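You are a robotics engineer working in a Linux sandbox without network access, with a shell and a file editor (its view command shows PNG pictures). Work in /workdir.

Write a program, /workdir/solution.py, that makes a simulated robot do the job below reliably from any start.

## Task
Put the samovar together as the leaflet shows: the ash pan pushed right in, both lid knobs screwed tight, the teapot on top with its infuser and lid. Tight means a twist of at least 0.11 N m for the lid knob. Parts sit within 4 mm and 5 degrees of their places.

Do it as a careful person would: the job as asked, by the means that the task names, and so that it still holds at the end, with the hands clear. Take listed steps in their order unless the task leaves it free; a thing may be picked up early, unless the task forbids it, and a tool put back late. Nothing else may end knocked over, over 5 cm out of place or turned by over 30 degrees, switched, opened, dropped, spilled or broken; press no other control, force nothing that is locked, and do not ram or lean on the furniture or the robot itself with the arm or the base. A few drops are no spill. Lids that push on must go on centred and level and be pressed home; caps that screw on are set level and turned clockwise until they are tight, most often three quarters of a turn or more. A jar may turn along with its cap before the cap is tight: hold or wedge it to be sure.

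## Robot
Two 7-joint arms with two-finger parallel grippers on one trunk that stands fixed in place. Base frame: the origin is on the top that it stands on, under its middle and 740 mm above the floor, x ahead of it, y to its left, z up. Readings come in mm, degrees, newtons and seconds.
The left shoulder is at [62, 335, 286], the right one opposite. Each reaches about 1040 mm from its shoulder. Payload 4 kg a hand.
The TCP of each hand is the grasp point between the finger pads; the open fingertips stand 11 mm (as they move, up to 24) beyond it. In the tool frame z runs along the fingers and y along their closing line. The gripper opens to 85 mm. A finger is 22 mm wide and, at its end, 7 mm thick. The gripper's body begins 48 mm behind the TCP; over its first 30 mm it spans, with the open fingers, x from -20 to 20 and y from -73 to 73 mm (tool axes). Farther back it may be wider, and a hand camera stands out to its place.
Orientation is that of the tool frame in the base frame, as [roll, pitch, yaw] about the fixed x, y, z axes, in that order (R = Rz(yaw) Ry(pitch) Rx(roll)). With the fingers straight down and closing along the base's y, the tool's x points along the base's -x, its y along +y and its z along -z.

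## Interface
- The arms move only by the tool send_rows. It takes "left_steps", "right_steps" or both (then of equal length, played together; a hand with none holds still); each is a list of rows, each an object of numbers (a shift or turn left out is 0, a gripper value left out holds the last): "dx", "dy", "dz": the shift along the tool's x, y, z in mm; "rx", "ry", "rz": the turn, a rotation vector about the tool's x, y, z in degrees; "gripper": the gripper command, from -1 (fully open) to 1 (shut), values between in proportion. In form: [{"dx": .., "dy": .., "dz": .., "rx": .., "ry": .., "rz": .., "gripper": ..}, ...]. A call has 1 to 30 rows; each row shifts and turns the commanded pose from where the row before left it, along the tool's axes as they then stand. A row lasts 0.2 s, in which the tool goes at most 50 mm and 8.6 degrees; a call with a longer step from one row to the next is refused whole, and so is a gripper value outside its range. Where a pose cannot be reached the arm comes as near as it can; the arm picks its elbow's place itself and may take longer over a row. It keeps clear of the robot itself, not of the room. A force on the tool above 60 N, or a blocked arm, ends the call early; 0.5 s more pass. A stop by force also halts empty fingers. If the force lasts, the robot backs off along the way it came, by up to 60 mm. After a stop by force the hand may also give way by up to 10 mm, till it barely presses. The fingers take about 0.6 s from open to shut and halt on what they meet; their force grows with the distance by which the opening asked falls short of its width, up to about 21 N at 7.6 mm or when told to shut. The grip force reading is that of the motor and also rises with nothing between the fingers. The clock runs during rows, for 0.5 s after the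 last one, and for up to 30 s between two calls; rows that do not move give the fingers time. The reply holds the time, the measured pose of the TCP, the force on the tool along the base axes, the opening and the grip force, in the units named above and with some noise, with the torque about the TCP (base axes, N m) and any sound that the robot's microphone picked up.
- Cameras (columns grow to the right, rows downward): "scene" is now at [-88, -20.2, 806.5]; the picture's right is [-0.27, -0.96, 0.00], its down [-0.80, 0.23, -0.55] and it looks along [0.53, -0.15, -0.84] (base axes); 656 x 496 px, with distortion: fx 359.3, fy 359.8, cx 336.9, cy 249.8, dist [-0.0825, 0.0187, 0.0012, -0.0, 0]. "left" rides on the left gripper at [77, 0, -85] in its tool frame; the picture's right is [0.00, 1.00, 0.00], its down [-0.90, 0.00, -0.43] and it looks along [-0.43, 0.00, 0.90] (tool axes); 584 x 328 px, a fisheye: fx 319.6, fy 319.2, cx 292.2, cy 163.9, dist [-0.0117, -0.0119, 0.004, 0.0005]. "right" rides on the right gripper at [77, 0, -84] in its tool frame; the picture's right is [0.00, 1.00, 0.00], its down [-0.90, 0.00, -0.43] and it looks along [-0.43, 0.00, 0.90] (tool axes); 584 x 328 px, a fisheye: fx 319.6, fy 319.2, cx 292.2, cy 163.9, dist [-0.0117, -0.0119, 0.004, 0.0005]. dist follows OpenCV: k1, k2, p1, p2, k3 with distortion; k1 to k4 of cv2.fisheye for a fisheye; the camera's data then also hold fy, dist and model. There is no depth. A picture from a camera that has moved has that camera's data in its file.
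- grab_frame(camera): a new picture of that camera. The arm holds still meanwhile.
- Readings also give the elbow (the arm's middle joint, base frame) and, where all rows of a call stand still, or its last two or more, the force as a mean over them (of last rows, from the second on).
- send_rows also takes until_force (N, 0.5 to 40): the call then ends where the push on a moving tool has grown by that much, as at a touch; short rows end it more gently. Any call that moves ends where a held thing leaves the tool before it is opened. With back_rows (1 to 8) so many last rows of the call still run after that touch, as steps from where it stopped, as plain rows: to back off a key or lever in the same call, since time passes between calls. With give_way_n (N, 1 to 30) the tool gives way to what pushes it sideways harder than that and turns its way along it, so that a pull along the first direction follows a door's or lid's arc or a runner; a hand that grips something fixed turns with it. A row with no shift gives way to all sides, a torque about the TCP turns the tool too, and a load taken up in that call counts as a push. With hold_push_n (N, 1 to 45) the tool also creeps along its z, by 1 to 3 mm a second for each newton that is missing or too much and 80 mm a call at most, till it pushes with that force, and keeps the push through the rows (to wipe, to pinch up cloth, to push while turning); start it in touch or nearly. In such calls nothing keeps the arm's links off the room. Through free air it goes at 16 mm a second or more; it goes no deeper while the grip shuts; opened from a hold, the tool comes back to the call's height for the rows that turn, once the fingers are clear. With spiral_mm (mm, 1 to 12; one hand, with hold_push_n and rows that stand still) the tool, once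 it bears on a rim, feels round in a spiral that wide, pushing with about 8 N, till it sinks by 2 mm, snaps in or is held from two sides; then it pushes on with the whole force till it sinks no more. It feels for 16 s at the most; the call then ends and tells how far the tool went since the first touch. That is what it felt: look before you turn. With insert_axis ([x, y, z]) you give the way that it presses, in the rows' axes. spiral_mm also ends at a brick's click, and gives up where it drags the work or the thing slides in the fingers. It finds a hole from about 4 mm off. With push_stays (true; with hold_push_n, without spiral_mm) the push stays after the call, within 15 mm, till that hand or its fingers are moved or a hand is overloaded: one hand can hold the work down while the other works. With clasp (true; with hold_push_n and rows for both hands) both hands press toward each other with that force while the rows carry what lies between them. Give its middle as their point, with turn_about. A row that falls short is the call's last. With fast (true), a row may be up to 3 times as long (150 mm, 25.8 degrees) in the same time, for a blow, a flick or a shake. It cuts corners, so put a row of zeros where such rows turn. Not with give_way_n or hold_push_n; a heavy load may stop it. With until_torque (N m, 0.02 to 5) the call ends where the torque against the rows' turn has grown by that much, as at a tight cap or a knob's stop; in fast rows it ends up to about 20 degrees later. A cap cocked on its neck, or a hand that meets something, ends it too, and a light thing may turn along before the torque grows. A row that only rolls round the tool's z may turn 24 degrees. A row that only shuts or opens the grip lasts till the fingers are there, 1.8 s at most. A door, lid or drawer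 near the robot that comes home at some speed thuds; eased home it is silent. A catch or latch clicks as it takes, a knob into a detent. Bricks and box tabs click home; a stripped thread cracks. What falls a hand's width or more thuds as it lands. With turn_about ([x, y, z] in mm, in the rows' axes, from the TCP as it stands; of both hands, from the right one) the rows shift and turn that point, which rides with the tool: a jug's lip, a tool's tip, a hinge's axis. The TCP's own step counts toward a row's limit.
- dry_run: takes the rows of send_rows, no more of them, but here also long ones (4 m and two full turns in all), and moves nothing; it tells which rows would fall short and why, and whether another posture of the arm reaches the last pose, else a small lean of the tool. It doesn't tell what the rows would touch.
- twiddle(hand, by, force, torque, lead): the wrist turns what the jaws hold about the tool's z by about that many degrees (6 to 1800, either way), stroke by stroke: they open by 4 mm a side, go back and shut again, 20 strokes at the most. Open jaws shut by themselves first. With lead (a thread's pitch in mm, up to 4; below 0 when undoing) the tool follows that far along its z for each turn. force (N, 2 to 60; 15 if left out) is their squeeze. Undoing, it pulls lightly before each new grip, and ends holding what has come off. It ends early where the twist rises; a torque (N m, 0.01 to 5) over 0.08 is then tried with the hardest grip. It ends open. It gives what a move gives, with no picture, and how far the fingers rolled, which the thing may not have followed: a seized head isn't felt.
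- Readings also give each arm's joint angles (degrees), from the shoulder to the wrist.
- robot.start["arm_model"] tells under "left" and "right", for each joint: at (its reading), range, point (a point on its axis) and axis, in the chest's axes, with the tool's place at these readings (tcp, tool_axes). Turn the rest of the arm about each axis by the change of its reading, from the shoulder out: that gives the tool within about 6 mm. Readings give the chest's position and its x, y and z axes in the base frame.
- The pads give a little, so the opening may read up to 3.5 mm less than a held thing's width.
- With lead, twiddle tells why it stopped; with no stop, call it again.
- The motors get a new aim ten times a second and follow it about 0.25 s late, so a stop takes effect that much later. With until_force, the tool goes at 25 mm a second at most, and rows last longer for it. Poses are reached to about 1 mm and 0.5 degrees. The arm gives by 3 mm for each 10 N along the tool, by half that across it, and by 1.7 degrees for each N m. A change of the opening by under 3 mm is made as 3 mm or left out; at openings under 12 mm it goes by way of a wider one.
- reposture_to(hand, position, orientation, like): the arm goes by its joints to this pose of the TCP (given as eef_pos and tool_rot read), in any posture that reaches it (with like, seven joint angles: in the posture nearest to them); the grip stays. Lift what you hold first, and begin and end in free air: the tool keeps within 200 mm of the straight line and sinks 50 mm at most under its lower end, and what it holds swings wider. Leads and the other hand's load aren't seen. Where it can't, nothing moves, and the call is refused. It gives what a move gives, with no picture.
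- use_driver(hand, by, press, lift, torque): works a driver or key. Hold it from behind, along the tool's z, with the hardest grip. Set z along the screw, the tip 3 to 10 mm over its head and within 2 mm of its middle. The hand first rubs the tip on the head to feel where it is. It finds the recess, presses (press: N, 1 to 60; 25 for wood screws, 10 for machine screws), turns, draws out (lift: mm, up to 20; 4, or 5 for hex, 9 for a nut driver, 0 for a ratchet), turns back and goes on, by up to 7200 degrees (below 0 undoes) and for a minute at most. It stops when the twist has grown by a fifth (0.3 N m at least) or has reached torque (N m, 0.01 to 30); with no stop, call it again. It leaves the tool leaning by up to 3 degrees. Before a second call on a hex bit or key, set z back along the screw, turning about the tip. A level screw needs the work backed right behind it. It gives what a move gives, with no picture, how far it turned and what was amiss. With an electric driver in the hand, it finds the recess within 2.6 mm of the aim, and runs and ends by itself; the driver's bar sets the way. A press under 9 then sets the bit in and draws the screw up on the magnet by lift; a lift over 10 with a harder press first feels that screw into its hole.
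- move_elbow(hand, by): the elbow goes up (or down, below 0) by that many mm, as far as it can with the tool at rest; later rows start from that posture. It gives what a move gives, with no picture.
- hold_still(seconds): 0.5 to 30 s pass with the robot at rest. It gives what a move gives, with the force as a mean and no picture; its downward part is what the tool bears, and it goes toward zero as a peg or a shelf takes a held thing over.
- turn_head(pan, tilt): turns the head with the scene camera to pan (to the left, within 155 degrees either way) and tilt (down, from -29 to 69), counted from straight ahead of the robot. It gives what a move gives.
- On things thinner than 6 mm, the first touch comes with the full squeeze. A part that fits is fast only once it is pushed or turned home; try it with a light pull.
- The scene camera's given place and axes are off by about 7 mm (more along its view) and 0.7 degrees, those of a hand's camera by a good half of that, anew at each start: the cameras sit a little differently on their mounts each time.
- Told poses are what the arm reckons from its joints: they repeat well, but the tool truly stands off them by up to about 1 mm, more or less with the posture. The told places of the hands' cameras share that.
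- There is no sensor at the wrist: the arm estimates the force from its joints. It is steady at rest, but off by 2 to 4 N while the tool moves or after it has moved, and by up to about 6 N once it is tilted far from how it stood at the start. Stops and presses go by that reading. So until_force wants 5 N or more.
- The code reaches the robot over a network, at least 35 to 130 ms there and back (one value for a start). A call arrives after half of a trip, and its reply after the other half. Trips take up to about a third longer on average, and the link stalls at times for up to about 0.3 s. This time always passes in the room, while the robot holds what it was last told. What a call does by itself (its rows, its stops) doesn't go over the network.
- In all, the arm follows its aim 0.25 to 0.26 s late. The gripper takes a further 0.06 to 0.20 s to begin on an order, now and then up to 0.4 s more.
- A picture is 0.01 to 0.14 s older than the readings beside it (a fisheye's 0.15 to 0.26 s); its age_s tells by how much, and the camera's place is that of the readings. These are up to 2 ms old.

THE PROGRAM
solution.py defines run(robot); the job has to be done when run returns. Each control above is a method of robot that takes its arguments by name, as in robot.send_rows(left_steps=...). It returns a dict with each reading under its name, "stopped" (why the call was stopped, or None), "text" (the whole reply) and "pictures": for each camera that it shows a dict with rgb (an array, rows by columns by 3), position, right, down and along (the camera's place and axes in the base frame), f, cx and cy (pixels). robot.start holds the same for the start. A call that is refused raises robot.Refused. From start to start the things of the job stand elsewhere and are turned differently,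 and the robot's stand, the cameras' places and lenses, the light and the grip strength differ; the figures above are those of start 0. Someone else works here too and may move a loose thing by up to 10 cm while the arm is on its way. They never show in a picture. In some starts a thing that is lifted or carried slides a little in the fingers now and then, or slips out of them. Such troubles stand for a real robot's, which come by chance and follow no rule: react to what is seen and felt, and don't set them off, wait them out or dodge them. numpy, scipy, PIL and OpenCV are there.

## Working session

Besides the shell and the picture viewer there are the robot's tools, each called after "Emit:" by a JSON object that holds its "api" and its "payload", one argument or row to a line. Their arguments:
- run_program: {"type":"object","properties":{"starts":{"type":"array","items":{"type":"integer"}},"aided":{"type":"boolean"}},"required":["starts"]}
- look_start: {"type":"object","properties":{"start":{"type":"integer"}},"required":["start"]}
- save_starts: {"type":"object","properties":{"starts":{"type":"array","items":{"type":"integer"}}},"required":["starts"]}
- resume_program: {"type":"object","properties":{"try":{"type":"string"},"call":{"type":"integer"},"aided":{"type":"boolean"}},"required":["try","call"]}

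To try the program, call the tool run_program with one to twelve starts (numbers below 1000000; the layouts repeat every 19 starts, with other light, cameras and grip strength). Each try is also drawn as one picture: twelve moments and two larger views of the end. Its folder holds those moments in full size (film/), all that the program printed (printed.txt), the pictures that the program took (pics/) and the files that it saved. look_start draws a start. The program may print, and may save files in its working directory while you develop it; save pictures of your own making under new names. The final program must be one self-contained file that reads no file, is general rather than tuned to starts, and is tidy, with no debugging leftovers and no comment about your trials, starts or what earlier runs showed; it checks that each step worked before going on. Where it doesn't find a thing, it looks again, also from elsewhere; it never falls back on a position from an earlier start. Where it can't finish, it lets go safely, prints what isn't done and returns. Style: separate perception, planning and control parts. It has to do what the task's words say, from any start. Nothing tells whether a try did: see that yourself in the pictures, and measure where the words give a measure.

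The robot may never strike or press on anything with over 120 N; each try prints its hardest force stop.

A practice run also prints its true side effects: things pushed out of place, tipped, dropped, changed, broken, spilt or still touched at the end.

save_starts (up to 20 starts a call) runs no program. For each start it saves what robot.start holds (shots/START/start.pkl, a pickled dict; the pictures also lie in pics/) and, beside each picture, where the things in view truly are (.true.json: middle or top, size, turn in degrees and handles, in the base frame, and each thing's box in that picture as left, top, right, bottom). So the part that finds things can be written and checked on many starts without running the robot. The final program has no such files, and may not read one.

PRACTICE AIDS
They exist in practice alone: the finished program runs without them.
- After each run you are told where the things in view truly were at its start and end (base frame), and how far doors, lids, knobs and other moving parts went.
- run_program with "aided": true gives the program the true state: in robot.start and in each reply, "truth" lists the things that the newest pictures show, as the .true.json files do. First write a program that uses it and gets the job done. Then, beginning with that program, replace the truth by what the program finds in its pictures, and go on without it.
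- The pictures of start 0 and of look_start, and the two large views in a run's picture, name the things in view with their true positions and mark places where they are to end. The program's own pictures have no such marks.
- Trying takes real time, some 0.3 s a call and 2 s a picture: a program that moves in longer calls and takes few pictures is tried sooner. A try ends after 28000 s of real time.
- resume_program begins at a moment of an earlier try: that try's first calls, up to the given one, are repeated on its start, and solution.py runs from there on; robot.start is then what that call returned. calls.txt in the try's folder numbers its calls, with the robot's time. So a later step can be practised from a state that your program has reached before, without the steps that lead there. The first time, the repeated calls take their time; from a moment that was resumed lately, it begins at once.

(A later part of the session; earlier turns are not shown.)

```bash
cd /workdir; cat src/g_plan.py
```

```text
from d_body import *  # DEV

# ======================================================================================
# Planning
# ======================================================================================

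HOVER = 75.0  # how far back from a grip the hand looks at the part
STANDOFF = 25.0  # how far ahead of its seat a part is held for the last look
LIFT = 70.0
EASY = 42.0, 52.0  # the risk up to which a transfer is good enough, and one of the pan
REGRIP = 15.0  # the risk of putting a part down and taking it anew
JOINT_WEIGHTS = np.array([1.0, 1.0, 0.8, 1.0, 0.7, 0.7, 0.5])


@dataclass
class Stance:
    """A tool pose at which something is done, with the postures on the way there and away again."""
    T: np.ndarray
    path: np.ndarray
    cost: float
    brace: "Stance" = None  # of the other hand, if that has to hold the boiler meanwhile
    on_boiler: np.ndarray = None  # the tool in the boiler's frame, if it holds the boiler

    @property
    def q(self):
        return self.path[0]


@dataclass
class Transfer:
    name: str
    hand: str
    grip: Grip
    pick: Stance
    place: Stance
    seated: bool
    cost: float

    @property
    def risk(self):
        return self.cost - lean_cost(self.grip.lean)


def other(hand):
    return HANDS[1 - HANDS.index(hand)]


def cheapest(stances):
    """The hand that has the better stance."""
    return min((hand for hand in HANDS if stances[hand]), key=lambda hand: stances[hand].cost)


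def way_in(seat, boiler):
    """The offsets from its final pose through which a part comes; without a seat it is put down from above."""
    if seat is None:
        return np.array([LIFT * Z, 0 * Z])
    back = -boiler[:3, :3] @ seat.way
    if back[2] > 0.5:
        return np.array([back * (seat.depth + STANDOFF), 0 * Z])
    return np.array([back * (seat.depth + 10) + 60 * Z, back * (seat.depth + 10), 0 * Z])


def grips_for(kind, seat):
    """The grips that may serve, the best first. A knob is screwed on from straight above."""
    return sorted((grip for grip in GRIPS[kind] if not (seat and kind == "knob" and grip.lean)), key=lambda g: g.cost)


def steps_along(offsets, step=12.0):
    return np.vstack([np.linspace(a, b, int(np.linalg.norm(b - a) / step) + 2) for a, b in zip(offsets, offsets[1:])])


def load_balls(kind, held):
    """Balls that stand for a part whose pose in the tool's frame is held."""
    return np.c_[apply(held, SHAPES[kind].skin), np.zeros(len(SHAPES[kind].skin))]


def laden_balls(name, grip):
    return np.vstack([hand_balls(grip.width), load_balls(kind_of(name), inverse(grip.T))])


def yaws_for(kind, rest):
    return [0] if REPEATS[kind] == ROUND and rest[1] % 180 == 0 else range(0, 360, 30)


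def swept_room(world, tools, balls, offsets=np.zeros((1, 3)), back=(0.0,)):
    """For each tool pose, the least gap while it goes through the offsets and back along its own axis."""
    centres = np.einsum("nij,kj->nki", tools[:, :3, :3], balls[:, :3]) + tools[:, None, :3, 3]
    shifts = offsets[None] - np.array(back)[None, :, None] * tools[:, None, :3, 2]
    return world.room(centres[:, None] + shifts[:, :, None], balls[:, 3], 12.0).min(1)


class Planner:
    """Chooses grips, postures and ways, always for one arm with the other one parked."""

    def __init__(self, arms):
        self.arms, self.parks = arms, {}
        self.shunned = {hand: np.empty((0, 7)) for hand in HANDS}  # postures that the arms failed to get to
        self.random = np.random.default_rng(0)

    def room(self, world, hand, q, balls=np.empty((0, 4)), beside=None):
        """For each posture, the least gap from the links and the tool's balls to the room and the robot."""
        arm = self.arms[hand]
        links, T = arm.link_balls(q)
        tool = np.einsum("nij,kj->nki", T[:, :3, :3], balls[:, :3]) + T[:, None, :3, 3]
        centres, radii = np.concatenate([links, tool], 1), np.r_[arm.LINKS[:, 3], balls[:, 3]]
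        d = world.room(centres[:, 4:], radii[4:])
        coarse = np.flatnonzero((radii > 20) | (np.arange(len(radii)) % 6 == 0))
        centres, radii = centres[:, coarse], radii[coarse]
        beside = np.atleast_2d(self.parks[other(hand)] if beside is None else beside)
        fixed = np.vstack([self.arms[other(hand)].balls(each, 85.0) for each in beside])
        fixed = fixed[fixed[:, 3] > 10]
        apart = cdist(centres.reshape(-1, 3), fixed[:, :3]).reshape(len(links), len(radii), -1)
        d = np.minimum(d, (apart - radii[:, None] - fixed[:, 3]).min((1, 2)) - 10)
        own = np.linalg.norm(centres[:, 15:, None] - centres[:, None, :8], axis=-1)
        return np.minimum(d, (own - radii[15:, None] - radii[:8]).min((1, 2)))

    def strain(self, hand, q, near):
        """What a posture costs for being near the joints' ends, twisted, or far from the one before."""
        twist = 0.06 * (np.abs(q[:, 2]) + np.abs(q[:, 4])) + 0.4 * np.maximum(0, np.abs(q[:, 2]) - 45)
        shunned = 40 * (cdist(q, self.shunned[hand], "chebyshev") < 20).sum(1)
        return np.maximum(0, 22 - self.arms[hand].slack(q)) + twist + shunned + 0.08 * np.linalg.norm((q - near) * JOINT_WEIGHTS, axis=1)

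    def stance(self, world, hand, tools, tracks, costs, near, balls, beside=None):
        """The best of these tool poses. From the posture found, the arm can follow that pose's track."""
        arm, rough = self.arms[hand], []
        for T, track, cost in zip(tools, tracks, costs):
            q = arm.postures(track[0])
            if len(q) and arm.reaches(np.array(track)).all():
                rough.append((cost + self.strain(hand, q, near).min(), cost, T, track, q))
        best = None
        for bound, cost, T, track, q in sorted(rough, key=lambda item: item[0]):
            if best and best.cost < bound + 3:
                break
            path, good = [], np.ones(len(q), bool)
            for waypoint in track:
                q, done = arm.refine(q, waypoint, 7)
                good &= done & (arm.slack(q) > 5)
                path.append(q)
            if good.any():
                path = np.array(path)[:, good]
                room = self.room(world, hand, path.reshape(-1, 7), balls, beside).reshape(len(track), -1).min(0)
                total = np.mean([self.strain(hand, q, near) for q in path], 0) + 0.5 * (40 - room) + 1e3 * (room < 6)
                i = total.argmin()
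                if total[i] < 1e3 and (best is None or cost + total[i] < best.cost):
                    best = Stance(T, path[:, i], cost + total[i])
        return best

    def grip_stance(self, world, hand, name, poses, grip, near, way=None):
        """How to take a part at one of these poses or, given its way in, how to bring it there and let go."""
        tools = poses @ grip.T
        keep = (tools[:, 2, 2] < 0.05) & self.arms[hand].reaches(tools)
        without, there = world.changed(**{name: None}), world.changed(**{name: poses[0]})
        carried = steps_along(np.array([LIFT * Z, 0 * Z]) if way is None else way)
        room = np.full(len(tools), np.inf)
        for scene, opening, how in ((without, grip.width, {}), (there, grip.spread, {}),
                                    (there, grip.spread, dict(back=np.linspace(8, HOVER, 6))),
                                    (without, grip.width, dict(offsets=carried))):
            if not keep.any():
                return None
            room[keep] = np.minimum(room[keep], swept_room(scene, tools[keep], hand_balls(opening), **how))
            keep &= room > 1.0
        tools, backs = tools[keep], -HOVER * tools[keep, :3, 2]
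        tracks = [[moved(T, offset) for offset in ([back, 0 * Z, LIFT * Z] if way is None else [*way, back])]
                  for T, back in zip(tools, backs)]
        costs = 3 * np.maximum(0, 4 - room[keep]) + 0.6 * np.maximum(0, np.degrees(np.arccos(-0.999 * tools[:, 2, 2])) - 45)
        return self.stance(without, hand, tools, tracks, costs, near, np.empty((0, 4)))

    def rim_stance(self, world, hand, angles, course, near, beside=None):
        """How to take the boiler by its rim, at one of these angles, and go with it through a course of poses."""
        grips, back = [(turn(Z, angle) @ grip.T, grip.cost) for angle in angles for grip in RIM], shift(z=-HOVER)
        tracks = [[course[0] @ T @ back, *(course @ T), course[-1] @ T @ back] for T, _ in grips]
        stance = self.stance(world.changed(boiler=None), hand, [track[1] for track in tracks], tracks,
                             [cost for _, cost in grips], near, hand_balls(RIM[0].spread), beside)
        if stance:
            stance.on_boiler = inverse(course[0]) @ stance.T
        return stance

    def placing(self, world, hand, name, goal, seat, grip, near):
        """How to bring a part to its goal. The pan goes in so stiffly that the other hand has to hold the boiler."""
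        boiler, helper = world.things["boiler"], other(hand)
        stance = self.grip_stance(world, hand, name, alike(kind_of(name), goal), grip, near, way_in(seat, boiler))
        if stance and seat and name == "pan":
            stance.brace = self.rim_stance(world.changed(pan=None), helper, [0], [boiler], self.parks[helper], stance.path)
            if not stance.brace:
                return None
            stance.cost += stance.brace.cost / 2
        return stance

    def transfer(self, world, name, goal, seat, postures, picks, barred):
        """The best way to carry a part to a goal in one grip.

        For each hand and grip, picks keeps how the part is taken, and barred whether the goal is out of reach.
        """
        kind, best = kind_of(name), None
        for grip, hand in itertools.product(grips_for(kind, seat), HANDS):
            if best and best.cost < grip.cost + 12:
                break
            if (hand, grip) in barred:
                continue
            if (hand, grip) not in picks:
                picks[hand, grip] = self.grip_stance(world, hand, name, alike(kind, world.things[name]), grip, postures[hand])
            pick = picks[hand, grip]
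            if not pick or (best and best.cost < grip.cost + pick.cost + 6):
                continue
            place = self.placing(world, hand, name, goal, seat, grip, pick.path[-1])
            if not place:
                barred.add((hand, grip))
                continue
            parked = np.abs(postures[other(hand)] - self.parks[other(hand)]).max() < 10
            cost = grip.cost + pick.cost + place.cost + (0 if parked else 6)
            if best is None or cost < best.cost:
                best = Transfer(name, hand, grip, pick, place, seat is not None, cost)
        return best

    def free_spots(self, world, name, keep_off=()):
        """Clear places on the table to put a part down at, the handiest first."""
        grid = np.mgrid[100:800:25, -600:600:25, 0:1].reshape(3, -1).T.astype(float)
        radius = SHAPES[kind_of(name)].radius
        room = world.changed(**{name: None}).room(grid[:, None, None] + [[[0, 0, 200.0]]], 0.0, 200.0)[:, 0]
        for each, T in world.things.items():
            if each != name:
                room = np.minimum(room, cdist(grid[:, :2], apply(T, SHAPES[kind_of(each)].skin)[:, :2]).min(1))
        if len(keep_off):
            room = np.minimum(room, cdist(grid[:, :2], keep_off[:, :2]).min(1))
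        room = np.minimum(room, world.inside_table(grid)) - radius
        reach = cdist(grid[:, :2], [arm.shoulder[:2] for arm in self.arms.values()])
        cost = (np.maximum(0, 110 - room) + 0.3 * np.abs(reach - 480).min(1) + 0.3 * np.maximum(0, reach - 620).max(1)
                + 0.08 * np.linalg.norm(grid - world.middle(name), axis=1) + 1e3 * ((room < 25) | (reach.min(1) < 220)))
        spots = []
        while cost.min() < 1e3 and len(spots) < 5:
            spots.append(grid[cost.argmin()])
            cost[np.linalg.norm(grid - spots[-1], axis=1) < 120] = np.inf
        return spots

    def seat_is_free(self, world, seat, limit=np.inf):
        """Whether a part can come to its seat in some grip, at no more than that cost."""
        kind, goal, way = kind_of(seat.name), world.goal(seat), way_in(seat, world.things["boiler"])
        loose = world.changed(**dict.fromkeys([seat.name, "boiler", *world.fitted]))
        if swept_room(loose, goal[None], load_balls(kind, np.eye(4)), steps_along(way))[0] < 5:
            return False
        for grip, hand in itertools.product(grips_for(kind, seat), HANDS):
            place = grip.cost + 12 < limit and self.placing(world, hand, seat.name, goal, seat, grip, self.parks[hand])
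            if place and grip.cost + place.cost < limit:
                return True
        return False

    def shunt(self, world, seat, postures, limit):
        """How to slide the bare boiler towards a pose in which the seat is free: the hand, its stance and the course."""
        boiler, others, skin = world.things["boiler"], world.changed(boiler=None), SHAPES["boiler"].skin
        shifts = [0 * X] + [r * rotation(Z, a) @ X for r in (40, 80) for a in range(0, 360, 45)]
        moves = itertools.product(shifts, (0, 25, -25, 50, -50, 75, -75, 100, -100, 130, -130))
        for v, angle in sorted(moves, key=lambda move: np.linalg.norm(move[0]) + 1.2 * abs(move[1]))[1:]:
            course = np.array([moved(boiler @ turn(Z, s * angle), s * v) for s in np.linspace(0, 1, 9)])
            points = np.array([apply(T, skin) for T in course])
            room = others.room(points, 0.0, table=False)
            if (room < min(room[0] - 1, 18)).any() or world.inside_table(course[-1, :3, 3]) < 130:
                continue
            if self.seat_is_free(world.changed(boiler=course[-1]), seat, limit):
                course = course[:min(9, 1 + 400 // max(abs(angle), 1))]
                stances = {hand: self.rim_stance(world, hand, range(0, 360, 45), course[[0, len(course) // 2, -1]], postures[hand])
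                           for hand in HANDS}
                if any(stances.values()):
                    hand = cheapest(stances)
                    return hand, stances[hand], course
        return None

    def put_downs(self, world, name, rest, postures, picks, keep_off=()):
        """Yields ways to put a part down on a free place so that it rests as asked."""
        kind = kind_of(name)
        for spot in self.free_spots(world, name, keep_off):
            goals = [resting(kind, rest, *spot[:2], yaw) for yaw in yaws_for(kind, rest)]
            found = [self.transfer(world, name, goal, None, postures, picks, set()) for goal in goals]
            yield from sorted(filter(None, found), key=lambda t: t.cost)

    def has_routes(self, world, plan, start):
        """Whether the arm can get to a transfer's part, and on with it."""
        name, hand, grip = plan.name, plan.hand, plan.grip
        return (self.route(world, hand, start, plan.pick.q, hand_balls(grip.spread)) is not None and
                self.route(world.changed(**{name: None}), hand, plan.pick.path[-1], plan.place.q, laden_balls(name, grip)) is not None)

    def series(self, world, seat, postures, rests, barred):
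        """The first of the safest series of transfers that ends on the seat, and the risk of that series.

        On its way the part may be put down to rest in the given ways, from the last of them to the first.
        """
        name, picks = seat.name, {}
        best, risk = self.transfer(world, name, world.goal(seat), seat, postures, picks, barred), np.inf
        if best and self.has_routes(world, best, postures[best.hand]):
            risk = best.risk
        for i, rest in enumerate(rests):
            firsts = itertools.islice(self.put_downs(world, name, rest, postures, picks), 24)
            while risk > EASY[kind_of(name) == "pan"] + REGRIP * (i + 1) and (first := next(firsts, None)):
                if first.risk + REGRIP < risk:
                    there = world.changed(**{name: first.place.T @ inverse(first.grip.T)})
                    total = max(first.risk, self.series(there, seat, self.parks, rests[:min(i, 1)], barred)[1]) + REGRIP
                    if total < risk and self.has_routes(world, first, postures[first.hand]):
                        best, risk = first, total
        return best if risk < np.inf else None, risk

    def next_transfer(self, world, seat, postures):
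        """Straight to the seat if that can be done well, else to a place on the table that brings the part closer."""
        if not self.seat_is_free(world, seat):
            return None
        kind, tilt = kind_of(seat.name), angle_between(world.things[seat.name][:3, 2], Z)
        rests = [rest for rest in RESTS[kind] if angle_between(resting(kind, rest)[:3, 2], Z) < tilt + 20]
        return self.series(world, seat, postures, rests, set())[0]

    def make_way(self, world, seat, postures):
        """How to put a loose part aside that hinders this one; None if there is no such part."""
        name, goal = seat.name, world.goal(seat)
        track = np.vstack([goal[:3, 3] + steps_along(way_in(seat, world.things["boiler"]) * 2), world.middle(name)])
        apart = {each: cdist([world.middle(each)], track).min() for each in world.things
                 if kind_of(each) in GRIPS and each not in (name, *world.fitted)}
        near = sorted((each for each in apart if apart[each] < 170), key=apart.get)
        for group in [[each] for each in near] + [near] * (len(near) > 1):
            if self.next_transfer(world.changed(**dict.fromkeys(group)), seat, postures):
                for each, rest in ((each, rest) for each in group for rest in RESTS[kind_of(each)]):
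                    for plan in self.put_downs(world, each, rest, postures, {}, track):
                        return plan
        return None

    def set_down(self, world, name, hand, grip, start):
        """How to put the part in the hand down on a free place, upright if that is easily done."""
        kind, spots, best = kind_of(name), self.free_spots(world, name), None
        for rest, spot in itertools.product(RESTS[kind], spots):
            goals = [alike(kind, resting(kind, rest, *spot[:2], yaw)) for yaw in yaws_for(kind, rest)]
            found = [self.grip_stance(world, hand, name, poses, grip, start, way_in(None, None)) for poses in goals]
            stance = min(filter(None, [best, *found]), key=lambda each: each.cost, default=None)
            if stance is not best and self.route(world.changed(**{name: None}), hand, start, stance.q, laden_balls(name, grip)) is not None:
                best = stance
            if best and best.cost < 35:
                break
        return best

    def view(self, world, hand, point, distance, near, closer=0.0):
        """A stance from which the hand's camera sees a point, and from which the hand can come that much closer."""
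        aims = [(0, 0)] + list(itertools.product(range(0, 360, 45), (20, 40)))
        tools, costs = [], []
        for yaw, lean in aims:
            T = pose(point, rotation(Z, yaw)) @ turn(Y, 180 + lean) @ shift(z=-distance)
            if world.room(np.linspace(T[:3, 3], point, 20)[None, :-4], 0.0)[0] > 5:
                tools += [T @ turn(Z, roll) for roll in range(0, 360, 45)]
                costs += [lean] * 8
        tracks = [[T, T @ shift(z=closer)] for T in tools]
        return self.stance(world, hand, tools, tracks, costs, near, hand_balls(85.0))

    def route(self, world, hand, start, goal, balls, beside=None):
        """Postures to go through from start to goal, or None."""
        arm, ends = self.arms[hand], np.array([start, goal])
        at_ends = self.room(world, hand, ends, balls, beside)

        def clear(q, margin):
            allowed = (at_ends - 2 + 0.7 * cdist(q, ends, "chebyshev")).min(1)
            return self.room(world, hand, q, balls, beside) >= np.minimum(allowed, margin)

        raised = [arm.refine(q, moved(arm.tool_pose(q), height * Z), 12) for q in ends for height in (60, 130, 220)]
        anchors = np.vstack([ends, *(q[done] for q, done in raised), self.parks.get(hand, start)])
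        for margin, count, spread in ((28, 60, 15), (22, 200, 30), (12, 300, 50)):
            a, b = anchors[self.random.integers(len(anchors), size=(2, count))]
            more = np.vstack([anchors[2:], a + (b - a) * self.random.random((count, 1)) + self.random.normal(0, spread, (count, 7))])
            more = more[(arm.slack(more) > 8) & (arm.forward(more)[2][:, 2, 2] < 0)]
            nodes = np.vstack([ends, more[clear(more, margin)] if len(more) else more])
            lengths, checked = cdist(nodes * JOINT_WEIGHTS, nodes * JOINT_WEIGHTS) + 12, set()
            for _ in range(150):
                before = dijkstra(lengths, indices=1, return_predecessors=True)[1]
                path = [0]
                while path[-1] >= 0 and path[-1] != 1:
                    path.append(before[path[-1]])
                if path[-1] < 0:
                    break
                for i, j in set(zip(path, path[1:])) - checked:
                    if not clear(np.linspace(nodes[i], nodes[j], int(lengths[i, j] / 2)), margin).all():
                        lengths[i, j] = lengths[j, i] = 0
                        break
                    checked.add((i, j))
                else:
                    return nodes[path[1:]]
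        return None

    def choose_parks(self, world, postures):
        """For each arm, a posture with the hand high, close to the shoulder and away from the samovar."""
        self.parks = dict(postures)
        for hand, arm in self.arms.items():
            q = np.array([(q1, 14, 0, 66, 0, 100, np.clip(postures[hand][6], -90, 90)) for q1 in range(-120, 121, 10)], float)
            tool = arm.forward(q)[2][:, :3, 3]
            away = np.minimum(np.linalg.norm((tool - world.middle("boiler"))[:, :2], axis=1), 480)
            room = world.room(arm.link_balls(q)[0][:, 4:], 120.0)
            self.parks[hand] = q[np.argmax(away + np.minimum(np.abs(tool[:, 1]), 450) + 0.2 * tool[:, 0] + 10 * room)]
```

```bash
cd /workdir; cat src/h_control.py; sed -n 1,250p src/i_job.py
```

```text
from g_plan import *  # DEV
from f_watch import *  # DEV

# ======================================================================================
# Control
# ======================================================================================


class Rig:
    """The robot's controls, with poses as matrices."""

    def __init__(self, robot):
        self.robot, self.reading = robot, robot.start
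        chest = pose(self.reading["chest position"], np.array(self.reading["chest axes"]).T)
        self.arms = {hand: Arm(self.reading["arm_model"][hand], chest) for hand in HANDS}
        self.aims = {hand: self.tool(hand) for hand in HANDS}  # the commanded poses, from which rows go on

    def call(self, control, **arguments):
        """Runs a control and returns why it stopped early, if it did."""
        try:
            self.reading = getattr(self.robot, control)(**arguments)
        except self.robot.Refused as refusal:
            raise Trouble(f"{control} was refused: {refusal}") from refusal
        return self.reading["stopped"]

    def move(self, hand, aim, control, arguments):
        stopped = self.call(control, **arguments)
        distance, angle = gap(aim, self.tool(hand))
        if not stopped and ("out of reach" in self.reading["text"] or control == "reposture_to" and (distance > 6 or angle > 4)):
            stopped = "the arm fell short"
        self.aims[hand] = self.tool(hand) if stopped else aim
        return stopped

    def posture(self, hand):
        return np.array(self.reading[f"{hand}_joint angles"], float)

    def postures(self):
        return {hand: self.posture(hand) for hand in HANDS}

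    def tool(self, hand):
        R = Rotation.from_euler("xyz", self.reading[f"{hand}_tool_rot"], degrees=True).as_matrix()
        return pose(self.reading[f"{hand}_eef_pos"], R)

    def opening(self, hand):
        return self.reading[f"{hand}_opening"]

    def force(self, hand):
        return np.array(self.reading[f"{hand}_contact_force"], float)

    def bodies(self):
        return {hand: (arm.balls(self.posture(hand), self.opening(hand)), self.tool(hand), self.opening(hand))
                for hand, arm in self.arms.items()}

    def open_to(self, hand, opening):
        self.call("send_rows", **{f"{hand}_steps": [{"gripper": float(np.clip(1 - opening / 42.5, -1, 1))}]})

    def line(self, hand, target, step=25.0, **options):
        """Moves the tool straight to a pose, by about that many mm a row."""
        start = self.aims[hand]
        distance, angle = gap(start, target)
        count = int(np.clip(np.ceil(max(distance / step, angle / 5)), 1, 30))
        poses = [between(start, target, i / count) for i in range(count + 1)]
        moves = [inverse(a) @ b for a, b in zip(poses, poses[1:])]
        rows = [dict(zip(("dx", "dy", "dz", "rx", "ry", "rz"), map(float, [*m[:3, 3], *rotvec(m[:3, :3])]))) for m in moves]
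        return self.move(hand, target, "send_rows", {f"{hand}_steps": rows, **options})

    def feel(self, hand, target, step=5.0, force=8.0, near=0.0):
        """Moves towards a pose till the tool bears on something. Unless that is near the pose, it tries once more."""
        last = None
        for _ in range(4):
            stopped, here = self.line(hand, target, step, until_force=force), self.tool(hand)
            if not stopped or gap(here, target)[0] < near or (last is not None and gap(last, here)[0] < 1.5):
                break
            last = here
        return stopped

    def roll_to(self, hand, angle):
        """Turns the last joint alone to that angle."""
        return self.swing_to(hand, np.append(self.posture(hand)[:6], angle))

    def swing_to(self, hand, q):
        """Goes to a posture by the joints."""
        T = self.arms[hand].tool_pose(q)
        angles = Rotation.from_matrix(T[:3, :3]).as_euler("xyz", degrees=True)
        return self.move(hand, T, "reposture_to", dict(hand=hand, position=T[:3, 3].tolist(), orientation=angles.tolist(), like=q.tolist()))

    def twiddle(self, hand, **options):
        stopped = self.call("twiddle", hand=hand, **options)
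        self.aims[hand] = self.tool(hand)
        return stopped

    def frame(self, camera):
        return self.robot.grab_frame(camera=camera)["pictures"][camera]
from h_control import *  # DEV

# ======================================================================================
# The job
# ======================================================================================

TIGHT = 0.16  # N m
ABOVE_ALL = 360.0  # a height at which the tool clears everything on the table
POKES = [(0.0, 0.0)] + [(r * np.cos(a), r * np.sin(a)) for r in (1.3, 2.6) for a in np.radians([0, 180, 60, 240, 120, 300])]


@dataclass
class Load:
    """A part in the fingers. Its poses are in the tool's frame."""
    name: str
    grip: Grip
    taken: np.ndarray  # as it lay when the fingers shut
    seemed: np.ndarray  # as the camera saw it then
    held: np.ndarray  # as it lies now


def require(stopped):
    if stopped:
        raise Trouble(stopped)


class Job:
    def __init__(self, robot):
        self.rig, self.watcher = Rig(robot), Watcher()
        self.planner = Planner(self.rig.arms)
        self.hand, self.load = "left", None  # the working hand and what it holds
        self.at_rim = None  # the hand whose fingers are at the boiler's rim
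        self.way_out = []  # tool poses through which the working hand gets back to free air

    @property
    def world(self):
        return self.watcher.world

    # Getting about

    def park(self, hand):
        rig, q = self.rig, self.planner.parks[hand]
        if gap(rig.tool(hand), rig.arms[hand].tool_pose(q))[0] > 30:
            if "boiler" in self.watcher.lost and rig.tool(hand)[2, 3] < ABOVE_ALL:
                rig.feel(hand, moved(rig.aims[hand], (ABOVE_ALL - rig.tool(hand)[2, 3]) * Z), force=12)
            self.travel(q, hand)

    def use(self, hand):
        """Parks the other arm, so that this one can work."""
        self.park(other(hand))
        self.hand = hand

    def surroundings(self, hand):
        """The world without the part in the hand, and the balls of the hand with that part."""
        balls = hand_balls(self.rig.opening(hand))
        if not self.load or hand != self.hand:
            return self.world, balls
        return self.world.changed(**{self.load.name: None}), np.vstack([balls, load_balls(kind_of(self.load.name), self.load.held)])

    def travel(self, q, hand=None):
        rig, hand = self.rig, hand or self.hand
        world, balls = self.surroundings(hand)
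        path = self.planner.route(world, hand, rig.posture(hand), q, balls, rig.posture(other(hand)))
        try:
            if path is None:
                raise Trouble(f"the {hand} arm finds no free way")
            for end in path:
                start = rig.posture(hand)
                for waypoint in np.linspace(start, end, int(np.abs(end - start).max() / 70) + 2)[1:]:
                    require(rig.swing_to(hand, waypoint))
        except Trouble:
            self.planner.shunned[hand] = np.vstack([self.planner.shunned[hand], q])
            raise

    def roll_to(self, angle):
        """Turns the last joint to that angle, or as far towards it as there is room."""
        rig, hand = self.rig, self.hand
        world, balls = self.surroundings(hand)
        q = np.linspace(rig.posture(hand), np.append(rig.posture(hand)[:6], angle), 40)
        room = self.planner.room(world, hand, q, balls, rig.posture(other(hand)))
        free = q[np.minimum.accumulate(room) > min(room[0] - 2, 8)]
        if abs(free[-1, 6] - q[0, 6]) > 5:
            require(rig.roll_to(hand, free[-1, 6]))

    def back_out(self):
        while self.way_out:
            self.rig.line(self.hand, self.way_out.pop())

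    # Looking

    def look(self, camera=None):
        if self.load:
            self.world.things[self.load.name] = self.rig.tool(self.hand) @ self.load.held
        camera = camera or self.hand
        return self.watcher.picture(camera, self.rig.frame(camera), self.rig.bodies())

    def look_at(self, point, distance=300.0):
        """Takes a picture of a point with the empty hand that gets there best; None if there is no such hand."""
        views = {hand: not (self.load and hand == self.hand) and self.planner.view(self.world, hand, point, distance, q)
                 for hand, q in self.rig.postures().items()}
        if not any(views.values()):
            return None
        hand = cheapest(views)
        self.park(other(hand))
        self.travel(views[hand].q, hand)
        return self.look(hand)

    def watch_samovar(self, hand, focus):
        """Measures the samovar with a hand's camera, again if it seems to be on the move."""
        for _ in range(3):
            before, picture = self.world.things["boiler"], self.look(hand)
            if self.load and hand == self.hand:
                self.check_load(picture)
            self.watcher.follow_samovar(picture, focus)
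            if gap(before, self.world.things["boiler"])[0] < 4:
                break
            self.rig.call("hold_still", seconds=1.0)

    def find_samovar(self):
        """Finds the samovar after it has moved, first from afar and then from above."""
        for hand in (other(self.hand), self.hand):
            self.park(hand)
        from_afar = self.watcher.sight_samovar(self.look("scene"))
        picture = self.look_at(apply(self.world.things["boiler"], (0, 0, 180)), 220.0)
        if not (self.watcher.sight_samovar(picture) if picture else from_afar):
            raise Trouble("the samovar is nowhere to be seen")
        self.watcher.lost.discard("boiler")

    def get_bearings(self):
        """Finds the table, the wall and the boiler before the arms go anywhere."""
        rig, watcher = self.rig, self.watcher
        pictures = [watcher.picture(camera, data, rig.bodies()) for camera, data in rig.robot.start["pictures"].items()]
        watcher.read_room(pictures)
        for angle in (70, -70, 0):
            if "boiler" in self.world.things and watcher.drawings > 4.5:
                break
            for hand in HANDS:
                rig.line(hand, moved(rig.aims[hand], 45 * Z))
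                rig.roll_to(hand, angle)
            pictures += [self.look(camera) for camera in (*HANDS, "scene")]
            watcher.read_room(pictures)
        if "boiler" not in self.world.things:
            raise Trouble("the boiler is nowhere to be seen")
        return pictures

    def calibrate(self, hand):
        """Views the boiler from two heights and two sides, and returns the pictures."""
        rig, point = self.rig, apply(self.world.things["boiler"], (0, 0, 180))
        view = self.planner.view(self.world, hand, point, 170.0, rig.posture(hand), 100.0)
        if not view:
            return []
        self.use(hand)
        self.travel(view.q)
        side = 1 if view.q[6] > 0 else -1
        self.roll_to(side * max(70, abs(view.q[6])))
        pictures = [self.look()]
        self.watcher.sight_boiler(pictures[0])
        self.roll_to(rig.posture(hand)[6] - 170 * side)
        pictures.append(self.look())
        self.watcher.sight_boiler(pictures[1])
        self.way_out = [rig.aims[hand]]
        require(rig.line(hand, rig.aims[hand] @ shift(z=100)))
        pictures.append(self.look())
        self.roll_to(rig.posture(hand)[6] + 170 * side)
        pictures.append(self.look())
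        self.way_out = [rig.aims[hand] @ shift(z=-60)]
        self.back_out()
        self.watcher.calibrate_hand(pictures)
        return pictures

    def survey(self):
        watcher = self.watcher
        pictures = self.get_bearings()
        self.planner.choose_parks(self.world, self.rig.postures())
        close = []
        for hand in HANDS:
            close += self.calibrate(hand)
        self.use(other(self.hand))
        pictures.append(self.look("scene"))
        watcher.world = self.world.changed(lid=None)
        heads = [picture for picture in pictures if picture.camera == "scene"]
        watcher.calibrate_head(heads)
        watcher.read_room(heads + close)
        watcher.review(heads[-1])
        for picture in close[0::4] + close[1::4]:
            watcher.review(picture)
        watcher.calibrate_head(heads)
        watcher.review(heads[-1])
        if watcher.drawings < 8:
            picture = self.look_at(self.world.middle("leaflet"), 330.0)
            watcher.read_room(heads + close + [picture] * bool(picture))
        self.planner.choose_parks(self.world, self.rig.postures())

    def search(self, name, looks):
        """Looks at the likeliest places that have not been searched, till the thing is found."""
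        for _ in range(looks):
            spot = self.watcher.spot_to_search(name) if name in self.watcher.missing() else None
            if spot is None:
                break
            picture = self.look_at(spot)
            if picture:
                self.watcher.review(picture)
            self.watcher.give_up_on(spot)

    # Handling

    def grip_pose(self, plan):
        """The tool's pose for the planned grip on the part as it now lies."""
        name, grip = plan.name, plan.grip
        if name in self.watcher.lost:
            raise Trouble(f"the {name} has gone")
        T = nearest_alike(kind_of(name), self.world.things[name], plan.pick.T @ inverse(grip.T)) @ grip.T
        distance, angle = gap(T, plan.pick.T)
        if distance > 20 or angle > 15 or swept_room(self.world, T[None], hand_balls(grip.spread))[0] < 0:
            raise Trouble(f"the {name} lies otherwise than planned")
        return T

    def take(self, plan):
        rig, watcher, hand, name, grip = self.rig, self.watcher, plan.hand, plan.name, plan.grip
        self.use(hand)
        rig.open_to(hand, grip.spread)
        self.travel(plan.pick.q)
        pictures = [self.look()]
        watcher.review(pictures[0])
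        T = self.grip_pose(plan)
        self.way_out = [T @ shift(z=-HOVER)]
        require(rig.line(hand, T @ shift(z=-50)) or rig.feel(hand, T @ shift(z=-28)))
        pictures.append(self.look())
        watcher.measure(pictures, name)
        T = self.grip_pose(plan)
        require(rig.line(hand, T @ shift(z=-20)) or rig.feel(hand, T))
        rig.open_to(hand, 0)
        if abs(rig.opening(hand) - grip.width) > 4:
            rig.open_to(hand, grip.spread)
            watcher.lose(name, fell=True)
            raise Trouble(f"the fingers missed the {name}")
        tool = rig.tool(hand)
        off = inverse(tool) @ T
        held = shift(off[0, 3], 0, off[2, 3]) @ turn(Y, rotvec(off[:3, :3])[1]) @ inverse(grip.T)
        self.load = Load(name, grip, held, held, held)
        self.load.seemed = None if grip.blind else watcher.in_fingers(self.look(), name, tool, held)
        self.way_out = []
        require(rig.line(hand, moved(rig.aims[hand], 15 * Z), 5) or rig.line(hand, moved(rig.aims[hand], (LIFT - 15) * Z)))

    def check_load(self, picture):
        """Finds out whether the part is still in the fingers, and how it lies there."""
        load, tool = self.load, self.rig.tool(self.hand)
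        if self.rig.opening(self.hand) < 5:
            raise Trouble(f"the {load.name} slipped out")
        if load.grip.blind:
```

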